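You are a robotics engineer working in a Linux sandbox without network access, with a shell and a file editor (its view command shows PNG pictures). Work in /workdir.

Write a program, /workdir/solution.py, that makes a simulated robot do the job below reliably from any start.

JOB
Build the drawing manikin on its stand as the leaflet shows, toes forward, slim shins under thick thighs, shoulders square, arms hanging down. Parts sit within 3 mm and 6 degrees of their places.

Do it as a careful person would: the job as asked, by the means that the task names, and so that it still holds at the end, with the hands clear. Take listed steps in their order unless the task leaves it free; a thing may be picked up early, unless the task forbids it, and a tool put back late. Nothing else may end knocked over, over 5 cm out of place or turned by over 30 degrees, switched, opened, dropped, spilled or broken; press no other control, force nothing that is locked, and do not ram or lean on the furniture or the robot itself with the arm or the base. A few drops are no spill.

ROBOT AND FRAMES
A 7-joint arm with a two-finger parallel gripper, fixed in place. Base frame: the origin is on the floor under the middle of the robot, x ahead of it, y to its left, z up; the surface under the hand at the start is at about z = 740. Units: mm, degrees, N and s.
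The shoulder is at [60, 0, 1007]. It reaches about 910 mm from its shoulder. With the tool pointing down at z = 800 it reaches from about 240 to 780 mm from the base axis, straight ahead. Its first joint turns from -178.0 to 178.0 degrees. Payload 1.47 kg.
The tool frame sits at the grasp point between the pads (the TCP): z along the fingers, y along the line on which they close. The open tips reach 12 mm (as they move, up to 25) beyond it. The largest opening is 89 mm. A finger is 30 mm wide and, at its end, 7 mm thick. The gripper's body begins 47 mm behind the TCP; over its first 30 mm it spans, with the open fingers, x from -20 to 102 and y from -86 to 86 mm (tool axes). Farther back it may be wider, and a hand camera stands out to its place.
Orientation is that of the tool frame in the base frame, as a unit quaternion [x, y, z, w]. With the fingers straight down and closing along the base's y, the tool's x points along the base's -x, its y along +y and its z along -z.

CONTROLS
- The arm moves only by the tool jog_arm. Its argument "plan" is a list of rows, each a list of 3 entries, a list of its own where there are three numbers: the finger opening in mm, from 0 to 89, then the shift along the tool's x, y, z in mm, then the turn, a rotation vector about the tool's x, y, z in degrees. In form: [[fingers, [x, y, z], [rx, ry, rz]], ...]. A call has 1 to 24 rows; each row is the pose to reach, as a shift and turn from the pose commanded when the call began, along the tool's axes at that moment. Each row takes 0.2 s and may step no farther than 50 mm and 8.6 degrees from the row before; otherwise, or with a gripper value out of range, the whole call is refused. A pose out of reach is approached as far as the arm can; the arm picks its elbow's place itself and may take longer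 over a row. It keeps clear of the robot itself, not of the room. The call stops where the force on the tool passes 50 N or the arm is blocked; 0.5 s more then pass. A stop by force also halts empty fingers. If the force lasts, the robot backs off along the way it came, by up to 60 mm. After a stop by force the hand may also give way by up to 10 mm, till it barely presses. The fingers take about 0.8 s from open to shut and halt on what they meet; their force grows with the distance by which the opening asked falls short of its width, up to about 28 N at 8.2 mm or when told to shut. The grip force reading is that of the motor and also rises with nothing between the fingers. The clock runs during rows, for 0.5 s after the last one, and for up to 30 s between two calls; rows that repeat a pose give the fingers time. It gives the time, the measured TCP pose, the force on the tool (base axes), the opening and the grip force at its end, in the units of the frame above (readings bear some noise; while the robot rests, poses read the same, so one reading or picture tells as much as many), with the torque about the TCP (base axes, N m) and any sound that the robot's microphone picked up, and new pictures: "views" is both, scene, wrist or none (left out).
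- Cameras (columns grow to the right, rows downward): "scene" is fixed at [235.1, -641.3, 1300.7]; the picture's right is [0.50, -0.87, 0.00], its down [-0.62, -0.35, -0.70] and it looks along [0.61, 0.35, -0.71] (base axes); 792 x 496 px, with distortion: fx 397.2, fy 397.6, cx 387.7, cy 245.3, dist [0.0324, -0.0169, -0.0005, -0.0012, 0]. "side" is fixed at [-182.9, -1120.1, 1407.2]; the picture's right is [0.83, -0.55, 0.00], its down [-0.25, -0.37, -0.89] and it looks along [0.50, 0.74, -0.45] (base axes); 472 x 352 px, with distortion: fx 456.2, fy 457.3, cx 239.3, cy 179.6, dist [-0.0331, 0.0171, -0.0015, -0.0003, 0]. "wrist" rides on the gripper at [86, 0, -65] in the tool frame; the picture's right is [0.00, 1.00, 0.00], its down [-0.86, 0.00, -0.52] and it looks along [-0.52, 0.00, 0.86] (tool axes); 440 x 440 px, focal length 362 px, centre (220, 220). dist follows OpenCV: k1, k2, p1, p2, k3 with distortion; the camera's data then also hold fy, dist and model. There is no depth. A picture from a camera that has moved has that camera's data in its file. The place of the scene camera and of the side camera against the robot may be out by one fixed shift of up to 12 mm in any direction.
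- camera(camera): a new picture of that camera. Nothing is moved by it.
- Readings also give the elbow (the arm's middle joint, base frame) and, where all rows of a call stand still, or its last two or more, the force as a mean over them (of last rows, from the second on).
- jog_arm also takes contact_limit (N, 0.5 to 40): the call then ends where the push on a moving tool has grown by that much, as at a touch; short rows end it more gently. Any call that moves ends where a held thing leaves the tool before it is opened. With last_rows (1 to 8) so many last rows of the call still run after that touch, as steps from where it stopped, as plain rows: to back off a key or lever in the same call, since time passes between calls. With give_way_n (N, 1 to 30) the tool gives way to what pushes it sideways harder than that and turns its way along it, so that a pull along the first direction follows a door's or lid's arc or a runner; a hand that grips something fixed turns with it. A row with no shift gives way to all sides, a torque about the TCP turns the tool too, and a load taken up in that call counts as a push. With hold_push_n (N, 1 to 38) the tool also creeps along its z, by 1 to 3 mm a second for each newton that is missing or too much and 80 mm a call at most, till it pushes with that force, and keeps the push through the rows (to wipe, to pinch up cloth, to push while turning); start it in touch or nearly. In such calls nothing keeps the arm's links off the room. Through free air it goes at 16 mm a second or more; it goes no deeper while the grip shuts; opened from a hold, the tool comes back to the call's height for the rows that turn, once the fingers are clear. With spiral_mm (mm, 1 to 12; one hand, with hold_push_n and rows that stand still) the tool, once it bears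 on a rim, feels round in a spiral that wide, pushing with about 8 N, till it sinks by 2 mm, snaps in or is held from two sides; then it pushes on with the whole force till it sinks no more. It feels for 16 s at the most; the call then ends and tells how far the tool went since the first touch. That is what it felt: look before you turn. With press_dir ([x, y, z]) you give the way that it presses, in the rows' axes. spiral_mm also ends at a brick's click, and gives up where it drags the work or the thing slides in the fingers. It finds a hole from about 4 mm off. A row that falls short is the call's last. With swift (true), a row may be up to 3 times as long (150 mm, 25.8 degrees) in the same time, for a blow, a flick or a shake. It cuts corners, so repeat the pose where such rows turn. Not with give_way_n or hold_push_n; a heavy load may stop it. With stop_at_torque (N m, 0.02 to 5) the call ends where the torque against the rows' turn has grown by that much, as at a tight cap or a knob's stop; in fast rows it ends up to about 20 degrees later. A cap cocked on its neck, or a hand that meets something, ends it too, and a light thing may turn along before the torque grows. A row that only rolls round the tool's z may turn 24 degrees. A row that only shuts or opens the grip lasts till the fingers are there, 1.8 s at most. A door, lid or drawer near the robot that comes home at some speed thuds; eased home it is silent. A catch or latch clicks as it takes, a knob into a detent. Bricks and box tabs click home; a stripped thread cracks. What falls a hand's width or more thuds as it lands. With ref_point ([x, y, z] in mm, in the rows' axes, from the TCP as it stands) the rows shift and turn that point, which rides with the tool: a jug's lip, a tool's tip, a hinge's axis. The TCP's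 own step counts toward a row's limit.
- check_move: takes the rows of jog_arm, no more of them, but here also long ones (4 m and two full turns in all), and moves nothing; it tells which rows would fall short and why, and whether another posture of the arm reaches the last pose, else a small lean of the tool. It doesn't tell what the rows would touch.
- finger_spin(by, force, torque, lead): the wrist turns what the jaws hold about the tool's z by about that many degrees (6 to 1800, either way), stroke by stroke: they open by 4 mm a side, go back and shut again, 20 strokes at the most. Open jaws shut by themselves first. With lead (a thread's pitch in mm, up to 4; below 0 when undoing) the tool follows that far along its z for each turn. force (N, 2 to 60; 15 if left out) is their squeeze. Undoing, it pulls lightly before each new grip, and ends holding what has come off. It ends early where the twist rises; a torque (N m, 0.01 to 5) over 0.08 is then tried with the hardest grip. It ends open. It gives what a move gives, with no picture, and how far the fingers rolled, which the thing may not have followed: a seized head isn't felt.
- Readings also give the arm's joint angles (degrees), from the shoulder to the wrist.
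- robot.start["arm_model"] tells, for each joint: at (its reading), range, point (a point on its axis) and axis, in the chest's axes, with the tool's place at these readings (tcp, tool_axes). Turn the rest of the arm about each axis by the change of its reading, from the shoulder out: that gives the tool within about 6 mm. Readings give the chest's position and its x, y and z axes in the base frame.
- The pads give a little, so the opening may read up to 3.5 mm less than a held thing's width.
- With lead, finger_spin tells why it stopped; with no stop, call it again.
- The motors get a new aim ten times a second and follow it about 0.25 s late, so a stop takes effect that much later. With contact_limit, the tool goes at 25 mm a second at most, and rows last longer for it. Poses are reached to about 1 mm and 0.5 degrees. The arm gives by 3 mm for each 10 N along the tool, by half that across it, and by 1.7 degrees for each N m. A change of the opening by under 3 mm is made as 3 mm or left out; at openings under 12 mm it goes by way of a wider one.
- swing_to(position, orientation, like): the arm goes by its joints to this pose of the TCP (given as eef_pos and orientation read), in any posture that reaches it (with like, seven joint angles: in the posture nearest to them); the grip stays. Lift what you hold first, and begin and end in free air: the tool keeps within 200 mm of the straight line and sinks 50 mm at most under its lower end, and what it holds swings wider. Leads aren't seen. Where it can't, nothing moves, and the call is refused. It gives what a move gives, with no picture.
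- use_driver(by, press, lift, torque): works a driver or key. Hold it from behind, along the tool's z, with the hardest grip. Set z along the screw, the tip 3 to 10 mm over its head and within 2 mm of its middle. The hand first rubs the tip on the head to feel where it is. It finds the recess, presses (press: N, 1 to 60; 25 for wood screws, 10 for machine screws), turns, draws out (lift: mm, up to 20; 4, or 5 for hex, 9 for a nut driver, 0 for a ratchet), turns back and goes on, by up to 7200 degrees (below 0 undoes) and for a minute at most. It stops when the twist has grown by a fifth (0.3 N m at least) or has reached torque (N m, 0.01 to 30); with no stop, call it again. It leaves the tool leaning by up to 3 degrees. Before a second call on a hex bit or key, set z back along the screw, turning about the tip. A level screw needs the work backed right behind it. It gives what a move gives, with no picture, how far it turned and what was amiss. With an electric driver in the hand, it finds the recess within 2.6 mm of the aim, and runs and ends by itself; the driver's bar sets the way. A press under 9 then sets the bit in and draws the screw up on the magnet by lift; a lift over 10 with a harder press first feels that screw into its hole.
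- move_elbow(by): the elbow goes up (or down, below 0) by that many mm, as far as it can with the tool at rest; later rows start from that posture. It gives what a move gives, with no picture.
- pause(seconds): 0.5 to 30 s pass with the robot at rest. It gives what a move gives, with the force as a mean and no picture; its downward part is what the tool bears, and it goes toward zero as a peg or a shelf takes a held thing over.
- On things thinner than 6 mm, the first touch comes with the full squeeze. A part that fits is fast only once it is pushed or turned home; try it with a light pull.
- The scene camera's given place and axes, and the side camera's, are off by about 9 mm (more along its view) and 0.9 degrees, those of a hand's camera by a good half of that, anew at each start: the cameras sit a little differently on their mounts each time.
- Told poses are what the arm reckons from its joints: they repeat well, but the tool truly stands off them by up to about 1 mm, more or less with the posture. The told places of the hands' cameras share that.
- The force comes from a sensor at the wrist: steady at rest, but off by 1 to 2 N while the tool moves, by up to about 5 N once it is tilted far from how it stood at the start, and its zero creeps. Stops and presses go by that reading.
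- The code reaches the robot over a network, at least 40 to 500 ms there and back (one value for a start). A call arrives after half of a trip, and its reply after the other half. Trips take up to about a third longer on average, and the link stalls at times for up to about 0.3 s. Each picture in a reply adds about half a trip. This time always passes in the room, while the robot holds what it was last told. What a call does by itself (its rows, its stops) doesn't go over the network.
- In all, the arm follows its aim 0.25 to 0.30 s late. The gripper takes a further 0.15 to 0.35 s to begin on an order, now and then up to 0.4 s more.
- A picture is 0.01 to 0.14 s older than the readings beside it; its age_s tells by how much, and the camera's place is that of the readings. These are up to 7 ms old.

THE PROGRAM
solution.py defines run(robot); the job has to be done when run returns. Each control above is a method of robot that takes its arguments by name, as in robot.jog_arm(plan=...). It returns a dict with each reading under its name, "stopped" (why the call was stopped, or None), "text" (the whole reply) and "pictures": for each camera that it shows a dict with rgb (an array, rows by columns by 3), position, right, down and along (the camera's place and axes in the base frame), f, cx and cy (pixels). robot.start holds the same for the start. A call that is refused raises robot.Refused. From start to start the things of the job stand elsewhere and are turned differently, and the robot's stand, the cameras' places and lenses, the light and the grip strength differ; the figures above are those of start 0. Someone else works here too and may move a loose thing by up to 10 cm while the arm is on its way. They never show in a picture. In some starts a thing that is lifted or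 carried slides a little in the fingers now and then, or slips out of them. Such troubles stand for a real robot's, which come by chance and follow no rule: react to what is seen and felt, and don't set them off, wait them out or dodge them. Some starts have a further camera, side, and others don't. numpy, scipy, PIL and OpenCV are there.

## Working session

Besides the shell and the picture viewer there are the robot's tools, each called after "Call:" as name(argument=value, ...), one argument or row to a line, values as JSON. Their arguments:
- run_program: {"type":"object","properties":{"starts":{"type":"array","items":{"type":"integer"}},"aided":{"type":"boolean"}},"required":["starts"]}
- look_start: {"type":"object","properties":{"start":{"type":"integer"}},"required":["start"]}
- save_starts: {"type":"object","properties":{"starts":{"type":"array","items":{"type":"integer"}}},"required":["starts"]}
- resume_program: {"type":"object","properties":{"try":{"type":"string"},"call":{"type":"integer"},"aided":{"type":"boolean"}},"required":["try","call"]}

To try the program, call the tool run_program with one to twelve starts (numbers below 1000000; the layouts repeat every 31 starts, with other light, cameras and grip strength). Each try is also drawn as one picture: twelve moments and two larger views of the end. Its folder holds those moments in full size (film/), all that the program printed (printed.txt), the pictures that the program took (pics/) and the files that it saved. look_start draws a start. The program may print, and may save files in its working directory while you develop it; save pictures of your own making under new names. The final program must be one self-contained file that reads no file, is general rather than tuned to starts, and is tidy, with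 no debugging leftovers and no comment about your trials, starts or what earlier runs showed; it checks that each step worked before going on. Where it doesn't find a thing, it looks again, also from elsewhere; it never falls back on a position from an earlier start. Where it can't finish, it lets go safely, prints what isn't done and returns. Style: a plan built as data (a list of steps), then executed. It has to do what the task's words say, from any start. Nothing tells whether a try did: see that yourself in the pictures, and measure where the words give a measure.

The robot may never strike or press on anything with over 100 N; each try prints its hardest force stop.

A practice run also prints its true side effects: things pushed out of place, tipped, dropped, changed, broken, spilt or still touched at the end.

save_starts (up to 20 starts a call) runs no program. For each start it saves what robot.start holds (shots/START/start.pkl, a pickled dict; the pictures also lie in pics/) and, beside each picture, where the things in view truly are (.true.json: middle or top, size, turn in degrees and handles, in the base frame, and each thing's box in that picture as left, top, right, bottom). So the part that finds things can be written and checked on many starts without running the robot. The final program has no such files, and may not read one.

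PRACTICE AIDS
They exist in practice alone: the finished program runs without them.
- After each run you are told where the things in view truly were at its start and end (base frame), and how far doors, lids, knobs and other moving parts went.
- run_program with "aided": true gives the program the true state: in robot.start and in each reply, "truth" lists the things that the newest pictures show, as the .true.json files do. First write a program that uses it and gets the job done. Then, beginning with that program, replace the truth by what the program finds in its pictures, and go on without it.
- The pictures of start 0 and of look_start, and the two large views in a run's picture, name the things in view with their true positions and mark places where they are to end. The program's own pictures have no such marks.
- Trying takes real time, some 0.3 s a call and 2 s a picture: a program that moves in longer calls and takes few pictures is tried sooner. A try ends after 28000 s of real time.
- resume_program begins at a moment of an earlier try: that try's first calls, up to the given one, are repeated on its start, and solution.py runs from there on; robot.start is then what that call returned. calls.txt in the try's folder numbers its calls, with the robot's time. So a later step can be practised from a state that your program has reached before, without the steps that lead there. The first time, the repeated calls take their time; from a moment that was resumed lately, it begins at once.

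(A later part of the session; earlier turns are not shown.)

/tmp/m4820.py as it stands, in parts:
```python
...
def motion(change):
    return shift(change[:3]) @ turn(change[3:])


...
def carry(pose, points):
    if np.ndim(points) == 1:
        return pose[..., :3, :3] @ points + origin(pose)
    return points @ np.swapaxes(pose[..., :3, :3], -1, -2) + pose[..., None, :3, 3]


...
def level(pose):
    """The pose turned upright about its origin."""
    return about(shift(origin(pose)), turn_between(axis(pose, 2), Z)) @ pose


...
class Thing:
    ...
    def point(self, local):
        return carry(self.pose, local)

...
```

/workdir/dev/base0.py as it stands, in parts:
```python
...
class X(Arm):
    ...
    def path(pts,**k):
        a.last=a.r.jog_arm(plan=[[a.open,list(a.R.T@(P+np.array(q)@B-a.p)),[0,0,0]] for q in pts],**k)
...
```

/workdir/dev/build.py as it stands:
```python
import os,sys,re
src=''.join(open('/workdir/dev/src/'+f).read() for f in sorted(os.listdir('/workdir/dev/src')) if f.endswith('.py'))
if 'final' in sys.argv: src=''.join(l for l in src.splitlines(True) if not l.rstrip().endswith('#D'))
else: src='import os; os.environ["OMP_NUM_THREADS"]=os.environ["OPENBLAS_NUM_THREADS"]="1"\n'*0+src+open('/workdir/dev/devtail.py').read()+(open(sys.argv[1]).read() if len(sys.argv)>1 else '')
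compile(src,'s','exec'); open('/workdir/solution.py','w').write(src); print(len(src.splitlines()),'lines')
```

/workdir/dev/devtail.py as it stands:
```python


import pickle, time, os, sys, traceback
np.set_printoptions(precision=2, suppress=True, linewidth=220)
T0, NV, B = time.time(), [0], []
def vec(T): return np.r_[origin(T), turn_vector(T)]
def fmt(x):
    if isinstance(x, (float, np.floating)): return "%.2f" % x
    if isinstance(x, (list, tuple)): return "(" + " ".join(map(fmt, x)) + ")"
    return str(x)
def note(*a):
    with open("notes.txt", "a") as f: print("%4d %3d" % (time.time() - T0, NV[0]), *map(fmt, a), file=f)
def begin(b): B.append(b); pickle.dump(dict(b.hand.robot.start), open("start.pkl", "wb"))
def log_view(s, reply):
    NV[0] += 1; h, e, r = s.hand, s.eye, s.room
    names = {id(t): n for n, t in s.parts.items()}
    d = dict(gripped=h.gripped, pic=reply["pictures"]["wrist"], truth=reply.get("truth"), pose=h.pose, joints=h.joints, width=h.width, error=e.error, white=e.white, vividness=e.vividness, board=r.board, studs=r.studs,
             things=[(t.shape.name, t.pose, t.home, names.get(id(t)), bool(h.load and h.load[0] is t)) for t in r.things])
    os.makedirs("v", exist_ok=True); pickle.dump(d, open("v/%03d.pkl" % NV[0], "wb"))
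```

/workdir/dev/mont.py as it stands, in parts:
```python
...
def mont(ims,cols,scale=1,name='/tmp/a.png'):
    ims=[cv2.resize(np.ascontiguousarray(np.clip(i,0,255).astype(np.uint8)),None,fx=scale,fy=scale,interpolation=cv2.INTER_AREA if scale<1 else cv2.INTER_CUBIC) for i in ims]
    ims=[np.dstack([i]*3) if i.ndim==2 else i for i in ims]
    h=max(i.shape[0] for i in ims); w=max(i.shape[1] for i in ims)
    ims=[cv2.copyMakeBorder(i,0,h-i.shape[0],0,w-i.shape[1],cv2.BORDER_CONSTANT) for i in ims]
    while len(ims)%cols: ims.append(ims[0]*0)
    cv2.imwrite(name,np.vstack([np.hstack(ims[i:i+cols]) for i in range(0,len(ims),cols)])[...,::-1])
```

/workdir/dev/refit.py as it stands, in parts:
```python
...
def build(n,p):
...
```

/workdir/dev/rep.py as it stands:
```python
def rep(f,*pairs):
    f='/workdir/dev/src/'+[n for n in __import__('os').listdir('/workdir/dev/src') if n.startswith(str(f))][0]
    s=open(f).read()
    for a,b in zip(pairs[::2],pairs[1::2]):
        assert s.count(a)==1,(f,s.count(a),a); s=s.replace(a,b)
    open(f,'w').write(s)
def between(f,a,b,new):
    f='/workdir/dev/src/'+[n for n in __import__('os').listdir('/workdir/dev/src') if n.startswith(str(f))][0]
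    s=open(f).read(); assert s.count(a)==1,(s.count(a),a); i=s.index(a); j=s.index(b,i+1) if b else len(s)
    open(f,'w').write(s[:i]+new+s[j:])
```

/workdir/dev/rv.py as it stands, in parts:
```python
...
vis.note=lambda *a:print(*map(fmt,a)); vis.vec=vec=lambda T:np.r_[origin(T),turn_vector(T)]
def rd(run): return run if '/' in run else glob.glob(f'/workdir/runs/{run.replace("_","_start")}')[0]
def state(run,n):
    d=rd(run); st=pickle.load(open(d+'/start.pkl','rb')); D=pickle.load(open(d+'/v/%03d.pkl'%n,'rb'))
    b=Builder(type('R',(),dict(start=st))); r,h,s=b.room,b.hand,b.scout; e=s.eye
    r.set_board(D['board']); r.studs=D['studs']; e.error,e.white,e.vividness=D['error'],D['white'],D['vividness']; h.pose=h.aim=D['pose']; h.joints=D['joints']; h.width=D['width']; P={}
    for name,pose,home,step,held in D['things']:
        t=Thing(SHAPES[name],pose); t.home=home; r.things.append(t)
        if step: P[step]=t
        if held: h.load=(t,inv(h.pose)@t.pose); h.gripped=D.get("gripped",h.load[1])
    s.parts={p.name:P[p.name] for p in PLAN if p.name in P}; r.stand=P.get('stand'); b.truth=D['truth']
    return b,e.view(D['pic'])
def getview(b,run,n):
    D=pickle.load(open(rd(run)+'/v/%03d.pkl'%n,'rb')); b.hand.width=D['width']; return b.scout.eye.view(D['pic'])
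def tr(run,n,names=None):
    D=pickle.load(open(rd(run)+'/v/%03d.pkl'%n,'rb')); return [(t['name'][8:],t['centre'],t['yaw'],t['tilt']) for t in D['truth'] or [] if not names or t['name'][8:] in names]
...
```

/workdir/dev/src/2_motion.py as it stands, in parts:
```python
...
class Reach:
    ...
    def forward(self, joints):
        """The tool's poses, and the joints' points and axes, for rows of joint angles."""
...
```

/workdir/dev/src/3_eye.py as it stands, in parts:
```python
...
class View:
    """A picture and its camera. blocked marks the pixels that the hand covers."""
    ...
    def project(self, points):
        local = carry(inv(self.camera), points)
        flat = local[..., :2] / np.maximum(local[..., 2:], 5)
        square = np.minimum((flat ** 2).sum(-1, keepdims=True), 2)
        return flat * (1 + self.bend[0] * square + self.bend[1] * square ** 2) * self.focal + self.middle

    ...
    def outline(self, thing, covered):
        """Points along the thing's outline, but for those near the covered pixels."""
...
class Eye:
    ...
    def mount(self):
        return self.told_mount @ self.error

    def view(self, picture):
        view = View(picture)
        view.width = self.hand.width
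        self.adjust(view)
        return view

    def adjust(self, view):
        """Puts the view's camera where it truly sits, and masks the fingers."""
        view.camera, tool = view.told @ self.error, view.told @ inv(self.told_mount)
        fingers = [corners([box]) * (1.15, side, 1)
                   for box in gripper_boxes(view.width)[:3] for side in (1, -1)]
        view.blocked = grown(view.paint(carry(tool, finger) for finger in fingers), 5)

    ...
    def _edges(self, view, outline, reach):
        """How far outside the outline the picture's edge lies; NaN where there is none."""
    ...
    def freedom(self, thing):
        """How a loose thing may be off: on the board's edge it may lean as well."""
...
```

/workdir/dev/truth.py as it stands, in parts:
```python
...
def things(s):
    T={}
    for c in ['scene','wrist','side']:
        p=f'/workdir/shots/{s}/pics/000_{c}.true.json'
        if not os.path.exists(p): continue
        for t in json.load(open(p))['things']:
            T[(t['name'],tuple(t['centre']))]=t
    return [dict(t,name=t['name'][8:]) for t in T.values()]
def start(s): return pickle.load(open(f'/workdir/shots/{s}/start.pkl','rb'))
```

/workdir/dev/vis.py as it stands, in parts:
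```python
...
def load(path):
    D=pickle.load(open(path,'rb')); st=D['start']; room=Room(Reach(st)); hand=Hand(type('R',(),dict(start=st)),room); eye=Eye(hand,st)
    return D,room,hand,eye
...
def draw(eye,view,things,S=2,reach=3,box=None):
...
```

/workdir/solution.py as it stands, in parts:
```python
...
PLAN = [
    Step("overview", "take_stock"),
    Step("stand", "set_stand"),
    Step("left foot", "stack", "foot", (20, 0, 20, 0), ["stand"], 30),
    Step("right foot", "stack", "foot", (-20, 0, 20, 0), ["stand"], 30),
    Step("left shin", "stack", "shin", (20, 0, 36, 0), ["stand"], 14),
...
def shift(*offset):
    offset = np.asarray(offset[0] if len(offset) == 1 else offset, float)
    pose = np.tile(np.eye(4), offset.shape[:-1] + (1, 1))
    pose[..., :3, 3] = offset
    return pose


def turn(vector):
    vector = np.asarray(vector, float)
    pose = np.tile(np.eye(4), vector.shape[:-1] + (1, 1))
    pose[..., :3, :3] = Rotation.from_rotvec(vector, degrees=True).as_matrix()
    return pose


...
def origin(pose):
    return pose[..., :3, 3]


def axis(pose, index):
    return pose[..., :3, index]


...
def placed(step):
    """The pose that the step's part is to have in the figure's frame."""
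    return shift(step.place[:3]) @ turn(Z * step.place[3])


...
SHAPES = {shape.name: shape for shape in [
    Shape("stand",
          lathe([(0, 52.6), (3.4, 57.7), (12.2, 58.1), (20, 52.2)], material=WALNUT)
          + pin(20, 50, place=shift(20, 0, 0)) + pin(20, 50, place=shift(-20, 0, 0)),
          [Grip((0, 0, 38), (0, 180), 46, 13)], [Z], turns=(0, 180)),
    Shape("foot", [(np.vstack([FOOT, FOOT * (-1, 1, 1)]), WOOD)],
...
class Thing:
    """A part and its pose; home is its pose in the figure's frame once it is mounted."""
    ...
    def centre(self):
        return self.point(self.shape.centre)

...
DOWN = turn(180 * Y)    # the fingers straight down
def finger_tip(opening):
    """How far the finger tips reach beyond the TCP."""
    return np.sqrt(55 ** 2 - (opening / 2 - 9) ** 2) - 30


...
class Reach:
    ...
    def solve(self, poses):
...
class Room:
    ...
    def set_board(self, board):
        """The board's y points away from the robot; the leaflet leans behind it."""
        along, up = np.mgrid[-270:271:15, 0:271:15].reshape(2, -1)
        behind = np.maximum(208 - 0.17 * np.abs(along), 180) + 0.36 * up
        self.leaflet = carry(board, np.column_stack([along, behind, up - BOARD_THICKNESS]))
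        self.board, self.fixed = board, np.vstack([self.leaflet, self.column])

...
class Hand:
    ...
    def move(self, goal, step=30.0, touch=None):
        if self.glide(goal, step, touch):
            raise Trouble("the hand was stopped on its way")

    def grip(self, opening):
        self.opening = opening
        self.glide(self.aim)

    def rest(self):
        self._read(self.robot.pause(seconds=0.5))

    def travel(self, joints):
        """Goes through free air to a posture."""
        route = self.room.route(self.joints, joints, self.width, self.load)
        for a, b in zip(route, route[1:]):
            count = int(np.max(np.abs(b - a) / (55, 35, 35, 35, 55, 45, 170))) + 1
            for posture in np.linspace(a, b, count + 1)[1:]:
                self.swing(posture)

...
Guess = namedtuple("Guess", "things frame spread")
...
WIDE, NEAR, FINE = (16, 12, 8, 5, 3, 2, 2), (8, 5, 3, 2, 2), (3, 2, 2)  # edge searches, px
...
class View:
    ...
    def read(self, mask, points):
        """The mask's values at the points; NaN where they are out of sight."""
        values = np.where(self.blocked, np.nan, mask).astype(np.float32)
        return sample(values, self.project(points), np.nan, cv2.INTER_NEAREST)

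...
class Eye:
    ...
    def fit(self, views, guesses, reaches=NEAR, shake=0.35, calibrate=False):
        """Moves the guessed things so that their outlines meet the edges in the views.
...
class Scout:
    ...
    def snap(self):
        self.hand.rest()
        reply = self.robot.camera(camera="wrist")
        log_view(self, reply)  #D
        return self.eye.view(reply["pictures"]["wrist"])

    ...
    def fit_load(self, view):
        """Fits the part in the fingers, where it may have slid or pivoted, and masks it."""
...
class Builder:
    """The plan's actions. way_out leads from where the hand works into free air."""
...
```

```bash
cd /workdir/dev; cat > resume.py <<'E'
# usage: python resume.py RUN VIEW body.py  -> builds solution.py that restores the state logged at VIEW; prints the call number
import sys,glob,pickle,base64,zlib,os,subprocess
run,n=sys.argv[1],int(sys.argv[2]); d=glob.glob(f'/workdir/runs/{run.replace("_","_start")}')[0]
st=pickle.load(open(d+'/start.pkl','rb')); D=pickle.load(open(d+'/v/%03d.pkl'%n,'rb'))
import numpy as np
st={k:v for k,v in st.items() if k not in('truth','text')}; st['pictures']={'wrist':dict(st['pictures']['wrist'],rgb=np.zeros((440,440,3),np.uint8))}
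D.pop('pic'); D.pop('truth')
blob=base64.b64encode(zlib.compress(pickle.dumps((st,D)))).decode()
tail=f'''
import base64, zlib
def restore(robot):
    st, D = pickle.loads(zlib.decompress(base64.b64decode("{blob}")))
    robot.start = st
    b = Builder(robot); r, h, s = b.room, b.hand, b.scout; e = s.eye; begin(b)
    r.set_board(D['board']); r.studs = D['studs']; e.error, e.white, e.vividness = D['error'], D['white'], D['vividness']; P = {{}}
    h.aim = None; h.rest(); h.opening = D.get('opening', min(h.width, 89))
    if D.get('aim') is not None: h.aim = D['aim']
    for name, pose, home, step, held in D['things']:
        t = Thing(SHAPES[name], pose); t.home = home; r.things.append(t)
        if step: P[step] = t
        if held: h.load = (t, inv(h.pose) @ t.pose); h.gripped = D['gripped']; h.opening = 0
    s.parts = {{p.name: P[p.name] for p in PLAN if p.name in P}}; r.stand = P.get('stand'); s.surveys = 1; b.done = {{"overview", "stand"}}
    return b
'''+open(sys.argv[3]).read()
open('/tmp/tail.py','w').write(tail); subprocess.run([sys.executable,'/workdir/dev/build.py','/tmp/tail.py'])
cams=[l.split()[0] for l in open(d+'/calls.txt') if l.strip().endswith('camera')]
print('try',os.path.basename(d),'call',cams[n-1])
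E
sed -i 's/d = dict(gripped=h.gripped,/d = dict(gripped=h.gripped, aim=h.aim, opening=h.opening,/' devtail.py
cat > tmp/b1.py <<'E'
def run(robot):
    b = restore(robot); h, s, e = b.hand, b.scout, b.scout.eye
    step = PLAN[2]; b.room.stand.pose = b.room.stand.pose
    thing = min(b.room.things, key=lambda t: norm((t.centre() - origin(h.pose))[:2]))
    def look(tag):
        v = s.snap(); before = thing.pose
        e.fit([v], [Guess([thing], thing.pose, (3, 3, 1e-3, 1e-3, 1e-3, 5))], WIDE, shake=0.01)
        note(tag, vec(inv(before) @ thing.pose), thing.match, thing.marks, "tool", vec(inv(h.pose) @ thing.pose), h.width, "aim", vec(inv(h.aim) @ h.pose))
    look("hover")
    hold = shift(0, 0, 6) @ turn(Z * (90 if axis(inv(thing.pose) @ h.pose, 0)[1] < 0 else -90)) @ DOWN @ shift(0, 0, 2.1 - finger_tip(20))
    pose = thing.pose @ hold; note(vec(inv(h.pose) @ pose))
    for up in (80, 40, 0):
        h.move(shift(Z * up) @ pose, step=8); look("up %d" % up)
    h.grip(0); look("closed")
    h.gripped = inv(h.pose) @ thing.pose; h.load = (thing, h.gripped)
    s.fit_load(s.snap())
    h.move(shift(Z * 10) @ h.aim, step=15); s.fit_load(s.snap())
    h.move(shift(Z * 90) @ h.aim, step=15); s.fit_load(s.snap())
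    goal = b.room.stand.pose @ placed(step) @ shift(0, 0, 80)
    j = b.room.reach.solve((goal @ inv(h.gripped))[None])[0]
    h.travel(j); s.fit_load(s.snap())
    h.travel(j); s.fit_load(s.snap())
E
python resume.py 023_5 20 tmp/b1.py
```

```text
1724 lines
try 023_start5 call 78
```

Call:
resume_program(
  try="023_start5",
  call=78,
  aided=true,
)

```text
start 5: the program ran to its end; ended at 197 s after 29 calls; force stops 0; side effects: manikin foot is still touched; picture: runs/024_start5/film.png
truly, at the start (base frame, mm): manikin stand middle [373.0, 455.0, 774.0], turned 61.0 degrees; manikin foot middle [268.0, 328.0, 757.0], turned 26.0 degrees; manikin shin middle [141.0, 471.0, 791.0], turned -107.0 degrees; manikin thigh middle [444.0, 330.0, 795.0], turned 167.0 degrees; manikin foot middle [320.0, 356.0, 757.0], turned 48.0 degrees; manikin shin middle [603.0, 170.0, 791.0], turned 141.0 degrees; manikin thigh middle [518.0, 82.0, 795.0], turned 111.0 degrees; manikin hips middle [245.0, 689.0, 783.0], turned 133.0 degrees; manikin waist ball middle [29.0, 589.0, 759.0], turned 179.0 degrees; manikin chest middle [399.0, 250.0, 787.0], turned 101.0 degrees; manikin head middle [530.0, 353.0, 775.0], turned 135.0 degrees; manikin arm middle [102.0, 660.0, 757.0], turned 136.0 degrees; manikin arm middle [656.0, 121.0, 757.0], turned -44.0 degrees
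truly, at the end (base frame, mm): manikin stand middle [373.0, 456.0, 774.0], turned 86.0 degrees; manikin foot middle [358.0, 437.0, 857.0], turned -93.0 degrees; manikin shin middle [141.0, 471.0, 791.0], turned -107.0 degrees; manikin thigh middle [444.0, 330.0, 795.0], turned 167.0 degrees; manikin foot middle [320.0, 356.0, 757.0], turned 48.0 degrees; manikin shin middle [603.0, 170.0, 791.0], turned 141.0 degrees; manikin thigh middle [518.0, 82.0, 795.0], turned 111.0 degrees; manikin hips middle [245.0, 689.0, 783.0], turned 133.0 degrees; manikin waist ball middle [29.0, 589.0, 759.0], turned 179.0 degrees; manikin chest middle [399.0, 250.0, 787.0], turned 101.0 degrees; manikin head middle [530.0, 353.0, 775.0], turned 135.0 degrees; manikin arm middle [104.0, 659.0, 755.0], turned 136.0 degrees; manikin arm middle [654.0, 123.0, 755.0], turned -44.0 degrees; manikin work board middle [378.0, 390.0, 750.0], turned -44.0 degrees; manikin leaflet middle [664.0, 540.0, 873.0], turned -50.0 degrees
```

```bash
cd /workdir/dev; export OMP_NUM_THREADS=1; cat ../runs/024_start5/notes.txt; cat > tmp/t3.py <<'E'
import sys; sys.path.insert(0,'/workdir/dev')
from rv import *
ims=[]
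for n in (3,4,5,7,8,10):
    b,v=state('024_5',n); print(n,[x for x in tr('024_5',n,['foot'])][:1], vec(b.hand.pose)[:3])
    im=cv2.resize(v.rgb[::-1,::-1][60:260,130:310],None,fx=2.6,fy=2.6,interpolation=cv2.INTER_CUBIC); im[::52,:,0]=255; im[:,::52,0]=255; ims.append(im)
mont(ims,3)
E
python tmp/t3.py
```

```text
 167   1 hover [-0.01 -0.03  0.   -0.    0.    0.59] 1.00 0.55 tool [  -0.56   -0.58  124.56 -128.13 -126.4    -0.18] 30.40 aim [ 0.  0.  0.  0. -0. -0.]
 167   1 [-0.53 -0.53 95.67  0.1  -0.07 -0.78]
 172   2 up 80 [-0.06  0.2  -0.   -0.   -0.   -0.11] 1.00 0.57 tool [  1.26   0.56 108.86 126.68 127.6   -0.48] 30.40 aim [-0.61  0.25  0.03  0.35 -0.08 -0.3 ]
 178   3 up 40 [ 0.23 -0.46 -0.   -0.    0.   -0.06] 1.00 0.62 tool [  0.76   0.61  68.56 126.75 127.8    0.01] 30.40 aim [-0.87 -0.33  0.33 -0.    0.01 -0.3 ]
 183   4 up 0 [-0.25  0.11 -0.   -0.    0.    0.07] 0.91 0.59 tool [  0.67   0.3   28.76 126.76 127.64   0.05] 30.40 aim [-0.88 -0.33  0.13  0.06  0.11 -0.3 ]
 192   5 closed [-0.66  0.12 -0.   -0.    0.   -0.9 ] 0.86 0.66 tool [  0.79  -0.36  28.76 125.74 128.63   0.05] 20.50 aim [-0.88 -0.33  0.13  0.06  0.11 -0.3 ]
 199   6 load foot [-0.55  0.    0.63  0.39 -0.39  0.01] 0.89 0.66 45.00
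 206   7 load foot [-0.72 -0.28  0.63 -0.18 -0.41  0.69] 0.93 0.66 46.00
 214   8 load foot [-0.52  0.06  0.79  0.37 -0.86 -0.29] 0.67 0.66 45.00
 224   9 load foot [-3.06 -0.23  0.51  0.27 -0.4   0.07] 0.91 0.66 45.00
 230  10 load foot [-3.06 -0.22  0.52  0.34 -0.44 -0.02] 0.91 0.66 45.00
3 [('foot', [268.0, 328.0, 757.0], 26.0, 0)] [262.1 339.7 817.9]
4 [('foot', [268.0, 328.0, 757.0], 26.0, 0)] [262.1 339.7 778.1]
5 [('foot', [268.0, 328.0, 757.0], 25.0, 0)] [262.1 339.7 778.1]
7 [('foot', [268.0, 328.0, 767.0], 25.0, 0)] [262.1 339.6 787.7]
8 [('foot', [268.0, 328.0, 857.0], 25.0, 0)] [261.9 339.9 877.9]
10 [('foot', [358.0, 437.0, 857.0], -93.0, 0)] [370.  437.1 878. ]
```

View /tmp/a.png

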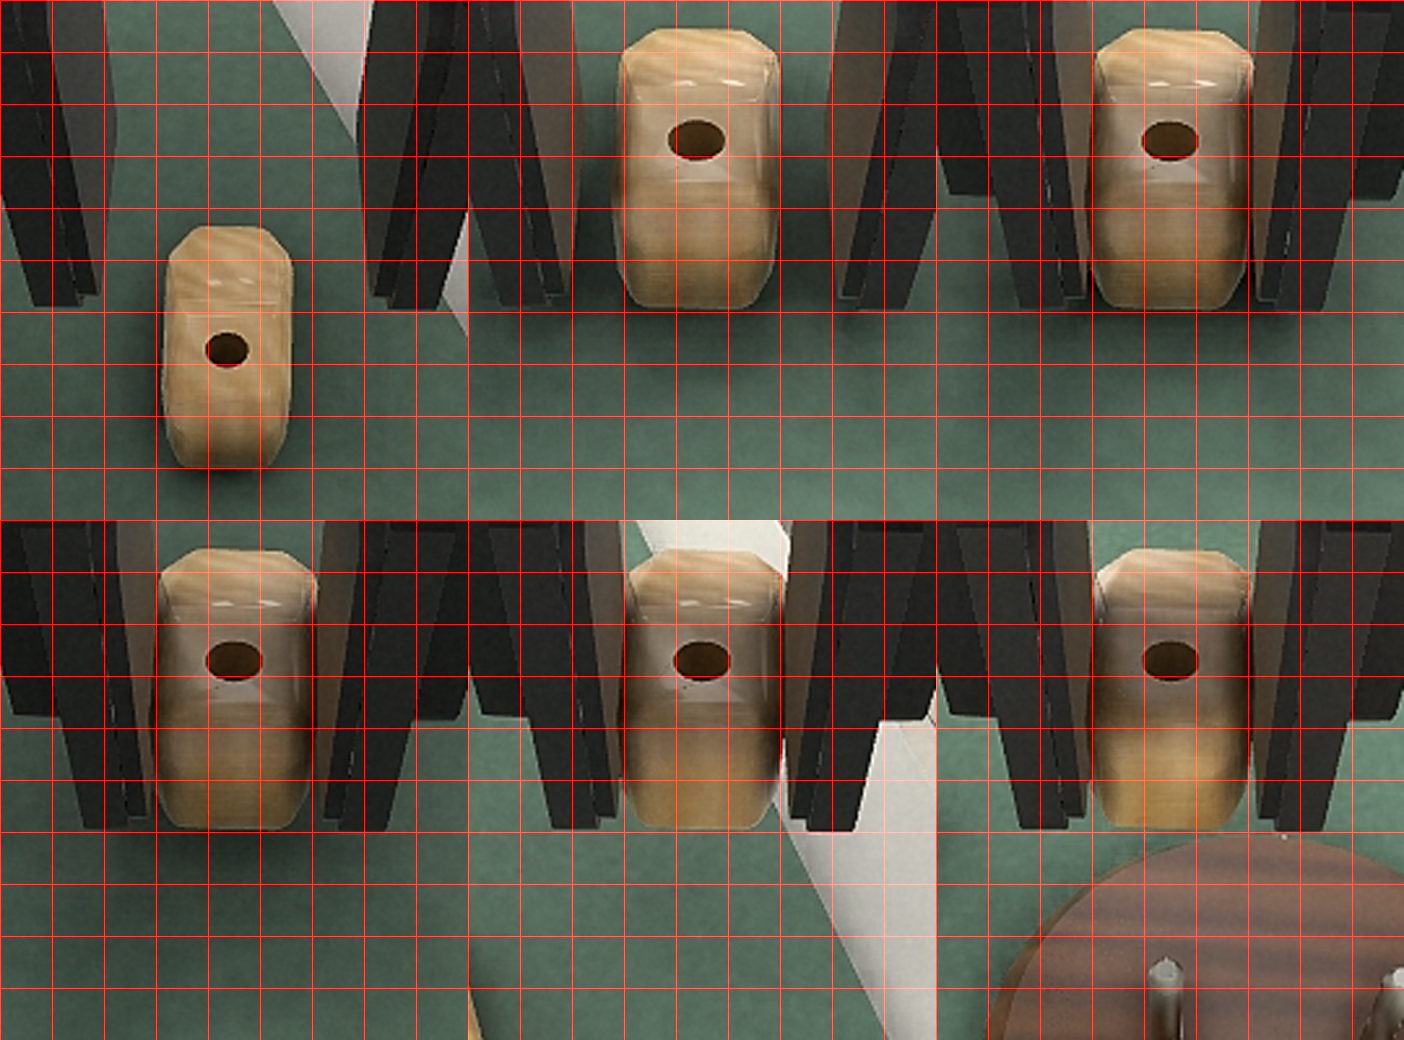

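```bash
cd /workdir/dev; export OMP_NUM_THREADS=1; cat > tmp/t3.py <<'E'
import sys; sys.path.insert(0,'/workdir/dev')
from rv import *
for run,ns in (('024_5',range(1,11)),('023_0',range(1,30))):
  for n in ns:
    b,v=state(run,n); e=b.scout.eye; f=b.room.reach.forward(b.hand.joints[None])[0][0]
    print(n,vec(inv(b.hand.pose)@v.told@inv(e.told_mount)), vec(inv(f)@v.told@inv(e.told_mount)),vec(inv(f)@b.hand.pose), b.hand.joints)
print(vec(e.told_mount))
D=pickle.load(open(rd(run)+'/v/001.pkl','rb')); print({k:v for k,v in D['pic'].items() if k!='rgb'})
E
python tmp/t3.py
```

```text
1 [-0.09 -1.47 -0.33  0.    0.14 -0.  ] [ 0.01 -1.12 -0.54 -0.04  0.06  0.06] [ 0.1   0.35 -0.21 -0.04 -0.08  0.07] [ 57.8  -6.    1.6 140.2   0.2  45.9 -56.4]
2 [ 0.14 -1.38 -0.13  0.01  0.08  0.09] [-0.06 -0.77 -0.64 -0.03  0.09  0.18] [-0.2   0.61 -0.51 -0.04  0.01  0.08] [ 57.7  -4.    1.6 141.    0.2  43.6 -57.6]
3 [-0.15 -1.11 -0.47  0.06  0.1   0.08] [ 0.26 -1.19 -0.35  0.03  0.02 -0.1 ] [ 0.41 -0.08  0.13 -0.03 -0.09 -0.18] [ 57.3   1.1   1.9 143.4  -0.1  35.7 -57.2]
4 [ 0.03 -1.27 -0.37  0.01  0.01  0.09] [-0.19 -1.37 -0.09  0.03 -0.   -0.06] [-0.22 -0.1   0.28  0.02 -0.01 -0.15] [ 57.    7.5   2.2 144.3  -0.6  28.4 -56.8]
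5 [ 0.03 -1.28 -0.37  0.01  0.01  0.09] [-0.19 -1.38 -0.09  0.03 -0.   -0.06] [-0.22 -0.1   0.28  0.02 -0.01 -0.15] [ 57.    7.5   2.2 144.3  -0.6  28.4 -56.8]
6 [ 0.03 -1.28 -0.37  0.01  0.01  0.09] [-0.19 -1.38 -0.09  0.03 -0.   -0.06] [-0.22 -0.1   0.28  0.02 -0.01 -0.15] [ 57.    7.5   2.2 144.3  -0.6  28.4 -56.8]
7 [-0.01 -1.6  -0.47 -0.01  0.01  0.08] [-0.07 -1.69 -0.44  0.02  0.01 -0.06] [-0.06 -0.08  0.03  0.03 -0.   -0.14] [ 56.9   5.9   2.3 144.2  -0.5  30.1 -56.9]
8 [ 0.03 -1.25 -0.18  0.05  0.1   0.08] [ 0.3  -0.83 -0.82 -0.04  0.11  0.02] [ 0.28  0.41 -0.65 -0.1   0.01 -0.06] [ 56.2  -6.6   3.1 140.1   0.4  46.8 -57.6]
9 [-2.54 -1.46 -0.35 -0.02 -0.08 -0.07] [-2.38 -1.32 -0.27  0.03 -0.02 -0.01] [0.16 0.15 0.08 0.05 0.05 0.06] [ 55.9  17.9  -1.3 109.2   0.4  52.9  56.3]
10 [-2.54 -1.46 -0.35 -0.02 -0.08 -0.07] [-2.38 -1.32 -0.27  0.03 -0.02 -0.01] [0.16 0.15 0.08 0.05 0.05 0.06] [ 55.9  17.9  -1.3 109.2   0.4  52.9  56.3]
1 [-2.26 -1.6  -0.53  0.03 -0.08  0.11] [-2.6  -1.91 -0.    0.03 -0.09  0.09] [-0.34 -0.31  0.53  0.   -0.01 -0.02] [ -36.4    4.1   -2.3  102.     0.3   73.9 -130.7]
2 [-2.39 -1.61 -0.66  0.05 -0.1  -0.06] [-2.4  -1.38 -0.38  0.04 -0.2  -0.05] [-0.01  0.23  0.28 -0.01 -0.1   0.  ] [ -18.6  -13.9   -0.4  121.5    0.1   72.4 -110.8]
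3 [-2.27 -1.48 -0.35  0.02 -0.25  0.1 ] [-2.42 -1.75 -0.01  0.02 -0.15  0.04] [-0.15 -0.27  0.33  0.    0.1  -0.06] [  7.2 -18.8  -0.1 125.9   0.1  72.8 -84.8]
4 [-2.56 -1.5  -0.23  0.03 -0.24  0.11] [-3.09 -1.01 -0.68 -0.02 -0.13  0.1 ] [-0.53  0.49 -0.46 -0.04  0.11 -0.01] [ 30.6  -8.2   0.7 116.    0.2  72.1 -60.7]
5 [-2.04 -1.24 -0.49  0.01 -0.21  0.09] [-2.24 -1.3  -0.13  0.04 -0.14 -0.02] [-0.2  -0.06  0.36  0.03  0.07 -0.11] [ 46.7  13.4   1.4  90.2  -0.3  76.2 -43.7]
6 [-1.3   1.9  -0.29 -0.21 -0.14 -0.07] [-1.6   2.32 -0.01 -0.21 -0.05 -0.05] [-0.3   0.42  0.28 -0.    0.09  0.02] [ 23.7 -13.    0.7 120.6   0.4  72.3 112.3]
7 [-1.23  2.09 -0.41 -0.12 -0.06 -0.08] [-0.81  2.2   0.07 -0.18 -0.08  0.02] [ 0.43  0.11  0.48 -0.06 -0.03  0.11] [ -1.7 -18.9   0.4 126.    0.1  73.   86.6]
8 [-1.22  1.91 -0.59 -0.13 -0.04  0.07] [-1.39  2.06 -0.37 -0.15 -0.09 -0.03] [-0.18  0.15  0.22 -0.03 -0.05 -0.1 ] [-24.8  -9.3  -1.1 117.   -0.3  72.4  62.2]
9 [-1.33  2.31 -0.6  -0.15 -0.05  0.02] [-2.07  1.56 -0.48 -0.13 -0.11 -0.09] [-0.75 -0.76  0.12  0.03 -0.06 -0.11] [-41.6  11.9  -1.8  92.3   0.2  75.9  44.6]
10 [-0.91  1.77 -0.21 -0.16 -0.1  -0.03] [-0.42  2.19  0.43 -0.24 -0.03  0.02] [ 0.49  0.42  0.64 -0.08  0.07  0.04] [-55.7  41.1  -1.8  48.2   1.4  90.7  50.9]
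11 [-3.21 -0.17 -0.48 -0.   -0.26 -0.01] [-3.57 -0.03 -0.31 -0.06 -0.22  0.  ] [-0.35  0.14  0.16 -0.06  0.04  0.01] [-27.   -0.1   6.9 127.5  -0.1  52.6 -59.2]
12 [-1.41 -1.44 -0.49  0.05 -0.11 -0.01] [-1.67 -1.66 -0.25  0.06 -0.14  0.01] [-0.26 -0.22  0.24  0.01 -0.02  0.02] [ -23.8   -7.3    2.9  135.5    0.3   51.6 -140.3]
13 [ 0.02  0.39 -0.39 -0.11  0.01  0.02] [ 0.28  0.59  0.12 -0.12  0.01  0.07] [ 0.27  0.2   0.51 -0.01  0.    0.05] [-27.4  -6.9   0.8 135.    0.2  51.8 134. ]
14 [-1.74  1.92 -0.3  -0.19 -0.14  0.03] [-1.58  2.16 -0.52 -0.13 -0.09 -0.01] [ 0.16  0.24 -0.22  0.06  0.05 -0.04] [-24.7   0.6  -2.3 126.7   0.1  53.   53.9]
15 [ 0.08  0.23 -0.27 -0.02 -0.02  0.06] [ 0.21  0.78  0.46 -0.06  0.08 -0.11] [ 0.14  0.54  0.73 -0.05  0.09 -0.17] [-22.6  -1.1  -1.4 131.5  -0.1  49.6 152. ]
16 [-3.34 -0.37 -0.43 -0.13 -0.13 -0.02] [-3.32 -0.42 -0.03 -0.03 -0.23 -0.03] [ 0.02 -0.05  0.41  0.09 -0.1  -0.01] [-23.    1.3   1.6 127.3   0.5  51.  -60.6]
17 [-1.4  -1.23 -0.4   0.05 -0.13  0.03] [-1.07 -1.11  0.03  0.03 -0.07  0.02] [ 0.33  0.12  0.43 -0.01  0.06 -0.01] [ -21.    -4.8   -0.1  134.1    0.7   50.8 -140.6]
18 [-0.08  0.53 -0.22 -0.02 -0.03 -0.  ] [-0.69  0.38 -0.38 -0.   -0.08 -0.06] [-0.6  -0.15 -0.16  0.02 -0.05 -0.06] [-32.5  -5.8   6.9 135.1   0.5  51.5 135. ]
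19 [-1.63  2.03 -0.32 -0.23 -0.12 -0.03] [-1.27  1.98 -0.13 -0.15 -0.06 -0.01] [ 0.36 -0.05  0.19  0.08  0.06  0.02] [-30.1  -0.1   3.1 128.9  -0.6  51.3  54.6]
20 [-0.45 -1.08 -0.29  0.07 -0.08 -0.04] [-0.86 -1.35 -0.05  0.08 -0.08  0.06] [-0.41 -0.27  0.24  0.01  0.    0.1 ] [  26.3  -30.4   -1.8  161.3   -1.1   49.  -115. ]
21 [-0.46  1.33 -0.1  -0.15 -0.02 -0.02] [-1.12  1.52  0.02 -0.1  -0.01 -0.12] [-0.66  0.19  0.12  0.05  0.01 -0.1 ] [-17.2  -6.   -5.6 139.6  -0.9  46.5 103.7]
22 [-0.23  1.16  0.08 -0.14 -0.03 -0.02] [-0.25  1.38  0.53 -0.12 -0.04  0.01] [-0.02  0.22  0.45  0.02 -0.01  0.03] [-26.7  12.9   1.3 116.4  -0.5  50.8 100.6]
23 [-0.18  1.74 -0.02 -0.15 -0.04 -0.02] [-0.18  1.76  0.28 -0.12  0.   -0.04] [ 0.01  0.02  0.3   0.03  0.04 -0.02] [-25.9   3.7   1.6 128.4  -0.2  48.  101.6]
24 [-0.59  1.5  -0.12 -0.08 -0.12 -0.05] [ 0.15  1.18 -0.04 -0.12 -0.02  0.09] [ 0.74 -0.31  0.08 -0.04  0.1   0.14] [-24.1  -6.1   1.5 139.7   0.   46.4 103. ]
25 [-0.08  1.5  -0.11 -0.22 -0.07 -0.05] [-0.09  1.95  0.23 -0.19  0.04 -0.03] [-0.01  0.45  0.34  0.03  0.11  0.02] [-25.3  12.9  -0.2 116.5  -0.1  50.5 100.3]
26 [-0.42  1.85 -0.2  -0.07 -0.11 -0.03] [-0.71  1.18 -0.58 -0.01 -0.02 -0.05] [-0.29 -0.67 -0.38  0.06  0.09 -0.02] [-24.3   3.7   0.  128.6  -0.2  47.8 101.6]
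27 [-0.63  1.27 -0.27 -0.15 -0.09 -0.08] [-0.43  0.93 -0.52 -0.04 -0.   -0.02] [ 0.2  -0.33 -0.25  0.1   0.09  0.06] [-23.9  10.7  -0.9 131.1   1.3  38.6 100.4]
28 [-0.16  1.26 -0.21 -0.06  0.01  0.01] [-0.65  1.1  -0.39 -0.04 -0.1   0.03] [-0.49 -0.16 -0.18  0.03 -0.11  0.02] [-22.4  -5.9  -0.3 139.5  -0.1  46.7 103.1]
29 [-0.21  1.33 -0.37 -0.12 -0.12  0.01] [ 0.45  1.47  0.32 -0.13  0.02  0.03] [ 0.67  0.13  0.7  -0.02  0.14  0.02] [-23.6  13.   -2.  116.2   0.6  51.   99.8]
[ 87.97  -0.3  -64.18 -24.27 -24.35  87.53]
{'position': array([ 445.9, -226.2, 1092.6]), 'right': array([ 1.  ,  0.03, -0.  ]), 'down': array([ 0.03, -0.86,  0.52]), 'along': array([ 0.02, -0.52, -0.86]), 'f': 362.3, 'cx': 220.0, 'cy': 220.0, 'age_s': 0.05}
```

```bash
cd /workdir/dev; export OMP_NUM_THREADS=1; cat > tmp/t3.py <<'E'
import sys; sys.path.insert(0,'/workdir/dev')
from rv import *
for run in ('023_0','023_2','023_5','023_6'):
  A=[];y=[];R=[];P=[]
  for n in range(1,45):
    try: D=pickle.load(open(rd(run)+'/v/%03d.pkl'%n,'rb'))
    except: break
    v=View(D['pic']); h=D['pose']; A.append(np.hstack([h[:3,:3],np.eye(3)])); y.append(origin(v.told-h)); R.append((h,v.told)); P.append(origin(h))
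  A=np.array(A); y=np.array(y); x=np.linalg.lstsq(np.vstack([A.reshape(-1,6),[[0,0,10,0,0,0]]]),np.r_[y.ravel(),-650],rcond=None)[0]; res=y-A@x
  print(run,x,res.std(0),np.abs(res).max(0))
  M=Rotation.from_matrix([(inv(h)@t)[:3,:3] for h,t in R]).mean(); E=np.array([(Rotation.from_matrix(t[:3,:3])*M.inv()*Rotation.from_matrix(h[:3,:3]).inv()).as_rotvec(degrees=True) for h,t in R]); print('   rot',M.as_rotvec(degrees=True),E.mean(0),E.std(0))
  if run=='023_0': print(np.hstack([np.array(P),res,E])[:20])
E
python tmp/t3.py
```

```text
023_0 [ 86.35   0.01 -65.    -1.56  -0.45  -0.67] [0.2  0.17 0.17] [0.39 0.44 0.37]
   rot [-24.4  -24.38  87.54] [-0.04  0.09  0.  ] [0.06 0.05 0.05]
[[ 450.6  -311.8  1027.9    -0.13   -0.16    0.25    0.03    0.09   -0.1 ]
 [ 444.7  -131.8  1027.5    -0.37   -0.27    0.35    0.      0.11    0.07]
 [ 438.6    47.6  1027.9    -0.03    0.02   -0.2    -0.14    0.08   -0.09]
 [ 433.    227.   1027.6    -0.03   -0.28   -0.3    -0.13    0.09   -0.1 ]
 [ 426.4   406.   1028.      0.17    0.22    0.     -0.11    0.07   -0.08]
 [ 433.9   171.7  1027.9     0.34   -0.07   -0.09    0.03    0.14    0.09]
 [ 440.4    -8.7  1027.4     0.06   -0.05    0.17   -0.05    0.05    0.09]
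 [ 446.2  -188.5  1027.4     0.01   -0.06    0.37   -0.07    0.06   -0.06]
 [ 452.9  -368.2  1027.2    -0.29    0.04    0.37   -0.06    0.08   -0.01]
 [ 418.3  -542.   1027.8     0.13    0.05   -0.09    0.02    0.09    0.04]
 [ 479.7  -154.1   906.9     0.24    0.01   -0.07   -0.05    0.16    0.02]
 [ 441.8  -146.1   906.8    -0.1    -0.1     0.15   -0.06    0.1     0.02]
 [ 427.1  -183.5   906.9     0.03   -0.11    0.24    0.01    0.12   -0.01]
 [ 460.7  -204.1   906.8     0.14    0.18   -0.07    0.02    0.13   -0.02]
 [ 456.2  -176.1   890.7    -0.16    0.32    0.1    -0.06    0.09   -0.05]
 [ 482.2  -163.8   899.2    -0.2     0.13    0.06   -0.06   -0.02    0.03]
 [ 450.1  -148.2   899.3     0.12    0.07    0.04   -0.07    0.09   -0.02]
 [ 429.6  -177.    899.1     0.      0.12    0.04   -0.07    0.06    0.01]
 [ 454.3  -202.8   899.      0.18    0.11   -0.01   -0.01    0.17    0.04]
 [ 317.4   117.7   873.9    -0.29    0.19    0.01   -0.09    0.11    0.05]]
023_2 [ 86.31  -0.03 -65.     1.09   1.19  -0.61] [0.17 0.17 0.17] [0.4  0.41 0.46]
   rot [-24.44 -24.36  87.59] [0.02 0.04 0.  ] [0.05 0.04 0.04]
023_5 [ 86.34   0.06 -65.    -1.14   0.63  -0.52] [0.18 0.21 0.15] [0.57 0.45 0.34]
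   rot [-24.39 -24.43  87.59] [0.02 0.01 0.  ] [0.04 0.05 0.04]
023_6 [ 86.32  -0.01 -65.    -0.16   1.39  -0.55] [0.14 0.15 0.17] [0.34 0.43 0.48]
   rot [-24.39 -24.39  87.61] [-0.06 -0.04 -0.  ] [0.04 0.05 0.04]
```

```bash
cd /workdir/dev; export OMP_NUM_THREADS=1; cat > tmp/e1.py <<'E'
import sys; sys.path.insert(0,'/workdir/dev')
from rep import *
rep(3,'''        view = View(picture)
        view.width = self.hand.width
''','''        """A view from the hand as it stands, whose readings are truer than the picture's."""
        view = View(picture)
        view.told, view.width = self.hand.pose @ self.told_mount, self.hand.width
''')
E
python tmp/e1.py; sed -i 's/b.hand.width=D\[.width.\]; return b.scout.eye.view/b.hand.width=D["width"]; b.hand.pose=D["pose"]; return b.scout.eye.view/' rv.py
cat > tmp/t3.py <<'E'
import sys; sys.path.insert(0,'/workdir/dev')
from rv import *
ims=[]
for run,nt,ns in (('023_0',20,(21,22,23,24,25,26)),('023_2',15,(16,17,18,19,20,21)),('023_5',20,(21,22,23,25,26,27)),('023_6',20,(21,22,23))):
    b,v=state(run,15); e=b.scout.eye; vs=[getview(b,run,n) for n in range(1,15)]
    for k in range(2): e.fit(vs,[e.freedom(t) for t in b.room.things],calibrate=True)
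    print(run,vec(e.error),origin(e.mount()),vec(b.room.stand.pose),tr(run,14,['stand']))
    err=e.error; b,v=state(run,nt); e=b.scout.eye; t=min((t for t in b.room.things),key=lambda t:norm((t.centre()-origin(b.hand.pose))[:2]))
    e.error=err; e.adjust(v); e.fit([v],[e.freedom(t)]); new=t.pose
    b,_=state(run,nt); e=b.scout.eye; t=min((t for t in b.room.things),key=lambda t:norm((t.centre()-origin(b.hand.pose))[:2]))
    v=e.view(pickle.load(open(rd(run)+'/v/%03d.pkl'%nt,'rb'))['pic']); v.told=View(pickle.load(open(rd(run)+'/v/%03d.pkl'%nt,'rb'))['pic']).told; e.fit([v],[e.freedom(t)]); old=t.pose
    for n in ns:
        b,v=state(run,n); e=b.scout.eye; e.error=err; e.adjust(v); g=b.hand.gripped@inv(old)@new; b.hand.gripped=shift(-Y*carry(g,np.array([0,0,6.]))[1])@g
        b.scout.fit_load(v); t=b.hand.load[0]; print('      ',n,[x[3] for x in tr(run,n,['foot']) if x[1][2]>800])
        if n in ns[:2]: ims.append(draw(e,v,[t],S=3,reach=3,box=450))
mont(ims,4)
E
python tmp/t3.py
```

```text
023_0 [-6.06  0.32 -7.78 -0.84 -0.19  0.09] [ 91.71  -6.36 -71.01] [ 457.99 -175.72  748.71    0.      0.     93.94] [('stand', [458.0, -176.0, 774.0], 94.0, 0)]
load foot [ 0.62  0.15  0.01  0.33  3.14 -0.95] 0.96 0.56 56.00
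       21 [0]
load foot [ 0.34  0.1   0.24  0.06  2.38 -1.15] 0.80 0.41 56.00
       22 [0]
load foot [ 0.52  0.15  0.06  0.29  2.7  -1.01] 0.96 0.63 49.00
       23 [0]
load foot [ 0.55  0.08 -0.36  0.24  0.65 -0.47] 0.96 0.63 55.00
       24 [2]
load foot [ 0.37  0.1  -0.24 -0.22  0.11 -0.95] 0.82 0.63 55.00
       25 [2]
load foot [ 0.51  0.07 -0.34  0.24  0.44 -0.48] 0.89 0.56 47.00
       26 [2]
023_2 [-6.92  0.9   0.29  0.1   0.14  0.39] [ 84.18  -5.82 -64.71] [617.25 104.36 748.64  -0.     0.   -25.39] [('stand', [617.0, 105.0, 774.0], 154.0, 0)]
load foot [ 0.21 -0.13  0.47 -0.24  4.07  0.9 ] 0.90 0.38 50.00
       16 [0]
load foot [0.15 0.03 0.13 0.04 2.6  0.53] 0.71 0.00 52.00
       17 [0]
load foot [ 0.26 -0.18  0.2  -0.08  2.9   1.12] 0.74 0.64 58.00
       18 [0]
load foot [ 0.25 -0.07  0.31 -0.43  3.45  0.45] 0.88 0.41 50.00
       19 [1]
load foot [ 0.28  0.08  0.14 -0.2   3.13  0.22] 0.81 0.00 53.00
       20 [1]
load foot [ 0.22 -0.12  0.07 -0.09  2.06  0.88] 0.72 0.64 58.00
       21 [1]
023_5 [-0.44  4.18  7.28 -0.26 -0.05 -0.51] [ 80.16   0.16 -60.03] [372.4  455.31 749.03   0.     0.    61.45] [('stand', [373.0, 455.0, 774.0], 61.0, 0)]
load foot [-0.27  0.24  0.65  0.75 -0.42  0.15] 0.94 0.66 34.00
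       21 [0]
load foot [-0.3   0.28  0.64  0.29 -0.33  1.02] 0.89 0.66 44.00
       22 [0]
load foot [-0.27  0.26  0.59  0.25 -0.34  1.02] 0.95 0.66 44.00
       23 [0]
load foot [-0.19  0.09  0.68  0.72 -0.84  0.06] 0.85 0.66 33.00
       25 [1]
load foot [-0.19  0.18  0.66 -0.16 -0.97  0.55] 1.00 0.66 44.00
       26 [1]
load foot [-0.16  0.15  0.63 -0.02 -0.92  0.4 ] 1.00 0.66 44.00
       27 [1]
023_6 [ -4.65  -3.1  -10.34  -0.24   0.11  -0.54] [ 94.51  -3.14 -71.94] [391.28 432.24 748.95  -0.     0.   110.99] [('stand', [391.0, 432.0, 774.0], 111.0, 0)]
load foot [-0.67 -0.04  0.61 -0.23 -0.55 -0.18] 0.97 0.63 35.00
       21 [0]
load foot [-0.61 -0.1   0.6   0.06 -0.46  0.82] 0.94 0.63 32.00
       22 [0]
load foot [-0.41 -0.11  0.36  0.03 -2.14  0.69] 1.00 0.63 20.00
       23 [0]
```

View /tmp/a.png

```text
read_image /tmp/a.png failed: ret.returncode=1, ret.stderr=b'convert: the picture is 5280x2640 pixels; each side may be at most 4096\n'
```

```bash
cd /workdir/dev; export OMP_NUM_THREADS=1; cat refit.py | head -40; cat > tmp/t3.py <<'E'
import sys; sys.path.insert(0,'/workdir/dev')
from rv import *
ims=[]
ERR={'0':[-6.06,0.32,-7.78,-0.84,-0.19,0.09],'2':[-6.92,0.9,0.29,0.1,0.14,0.39],'5':[-0.44,4.18,7.28,-0.26,-0.05,-0.51],'6':[-4.65,-3.1,-10.34,-0.24,0.11,-0.54]}
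for run,n in (('023_0',21),('023_2',17),('023_5',22)):
    b,v=state(run,n); e=b.scout.eye; e.error=motion(np.array(ERR[run[-1]])); e.adjust(v); t=b.hand.load[0]; t.pose=level(b.hand.pose@b.hand.gripped)
    e.fit([v],[Guess([t],t.pose,(3,3,.01,.01,.01,3))],WIDE,shake=.01)
    S=5; im=cv2.resize(np.clip(v.rgb,0,255).astype(np.uint8),None,fx=S,fy=S,interpolation=cv2.INTER_CUBIC)
    o=v.outline(t,v.blocked); m=e._edges(v,o,3)
    for p,nn,mm in zip(o.pixels,o.normals,m):
        cv2.circle(im,tuple(np.int32((p+.5)*S)),1,(0,0,255),-1)
        if np.isfinite(mm): cv2.circle(im,tuple(np.int32((p+nn*mm+.5)*S)),1,(255,0,0),-1)
    P=v.project(t.point(t.shape.points))
    for p in P: cv2.circle(im,tuple(np.int32((p+.5)*S)),3,(0,255,0),1)
    c=(P.min(0)+P.max(0))/2*S; ims.append(cv2.getRectSubPix(im,(480,800),tuple(c))[::-1,::-1])
mont(ims,3)
E
python tmp/t3.py
```

```text
import sys; sys.path.insert(0,'/workdir/dev')
sys.PATCH=[('"places pixels normals materials"','"places pixels normals materials ref"'),
('labels = np.tile([material, len(parts), in_front], (len(side), 1))','labels = np.c_[np.tile([material, len(parts), in_front], (len(side), 1)),ring[side]+base,ring[side+1]+base,share]'),
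('        for points, material in thing.shape.pieces + holes:\n','        bases=thing.shape.bases\n        for points, material in thing.shape.pieces + holes:\n            base=bases[id(points)]\n'),
('np.empty((0, 8))','np.empty((0, 11))'),('table[keep, 5])','table[keep, 5],table[keep,8:])')]+eval(__import__('os').environ.get('PATCH','[]'))
from vis import *
import json
P0=json.load(open('/workdir/dev/shapes.json'))
def build(n,p):
    pr=np.reshape(p['prof'],(-1,3 if n=='foot' else 2)); holes=[]; k=p.get('k',[1])[0]
    def pn(a,b,place=np.eye(4)): return lathe([(a,p['pin'][1]),(b-1.8,p['pin'][1]),(b,p['pin'][1]-1.1)],material=STEEL,place=place)
    def hl(c,o): return [(carry(shift(c)@turn_between(Z,o),CIRCLE*p['hole'][-1]),o)]
    if n=='foot': pc=[(np.vstack([pr,pr*(-1,1,1)]),WOOD)]; holes=hl((0,0,16),Z)
    else: pc=lathe(pr,k,WALNUT if n=='stand' else WOOD)
    if n=='stand': pc+=pn(20,p['pin'][0],shift(p['pin'][2],0,0))+pn(20,p['pin'][0],shift(-p['pin'][2],0,0))
    elif n=='arm': pc+=pn(9.5,p['pin'][0],shift(0,0,p['pin'][2])@turn(-90*Y))
    elif 'pin' in p: pc+=pn(pr[-1,0],p['pin'][0])
    if n=='waist ball': holes=hl((0,0,20),Z)
    if n=='chest': holes=hl((p['hole'][0],0,p['hole'][1]),X)+hl((-p['hole'][0],0,p['hole'][1]),-X)
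    return pc,holes
def verts(n,p): pc,h=build(n,p); return np.vstack([a for a,_ in pc+h])
def pack(p): return np.hstack([np.ravel(v) for v in p.values()])
def unpack(n,x):
    p={};i=0
    for k,v in P0[n].items(): m=np.size(v); p[k]=x[i:i+m].reshape(np.shape(v)); i+=m
    return p
def sigma(n):
    p={k:np.full(np.shape(v),1.0) for k,v in P0[n].items()}
    if n=='foot':
        z=np.array(P0[n]['prof'])[:,2]; p['prof'][(z==0)|(z==16),2]=.01
    else: p['prof'][0,0]=p['prof'][-1,0]=.01
    if 'k' in p: p['k'][0]=.03
    if n=='stand': p['pin'][[0,2]]=.01; p['prof'][1:3,1]=.05
    if n in('shin','thigh','hips','chest'): p['pin'][0]=.3
    return pack(p)
def install(n,p):
    S=SHAPES[n]; S.pieces,S.holes=build(n,p); S.bases={}; b=0
    for a,_ in S.pieces+S.holes: S.bases[id(a)]=b; b+=len(a)
x={n:pack(P0[n]) for n in P0}; x0=dict(x); off={}; K=0
for n in P0: off[n]=slice(K,K+len(x[n])); K+=len(x[n])
```

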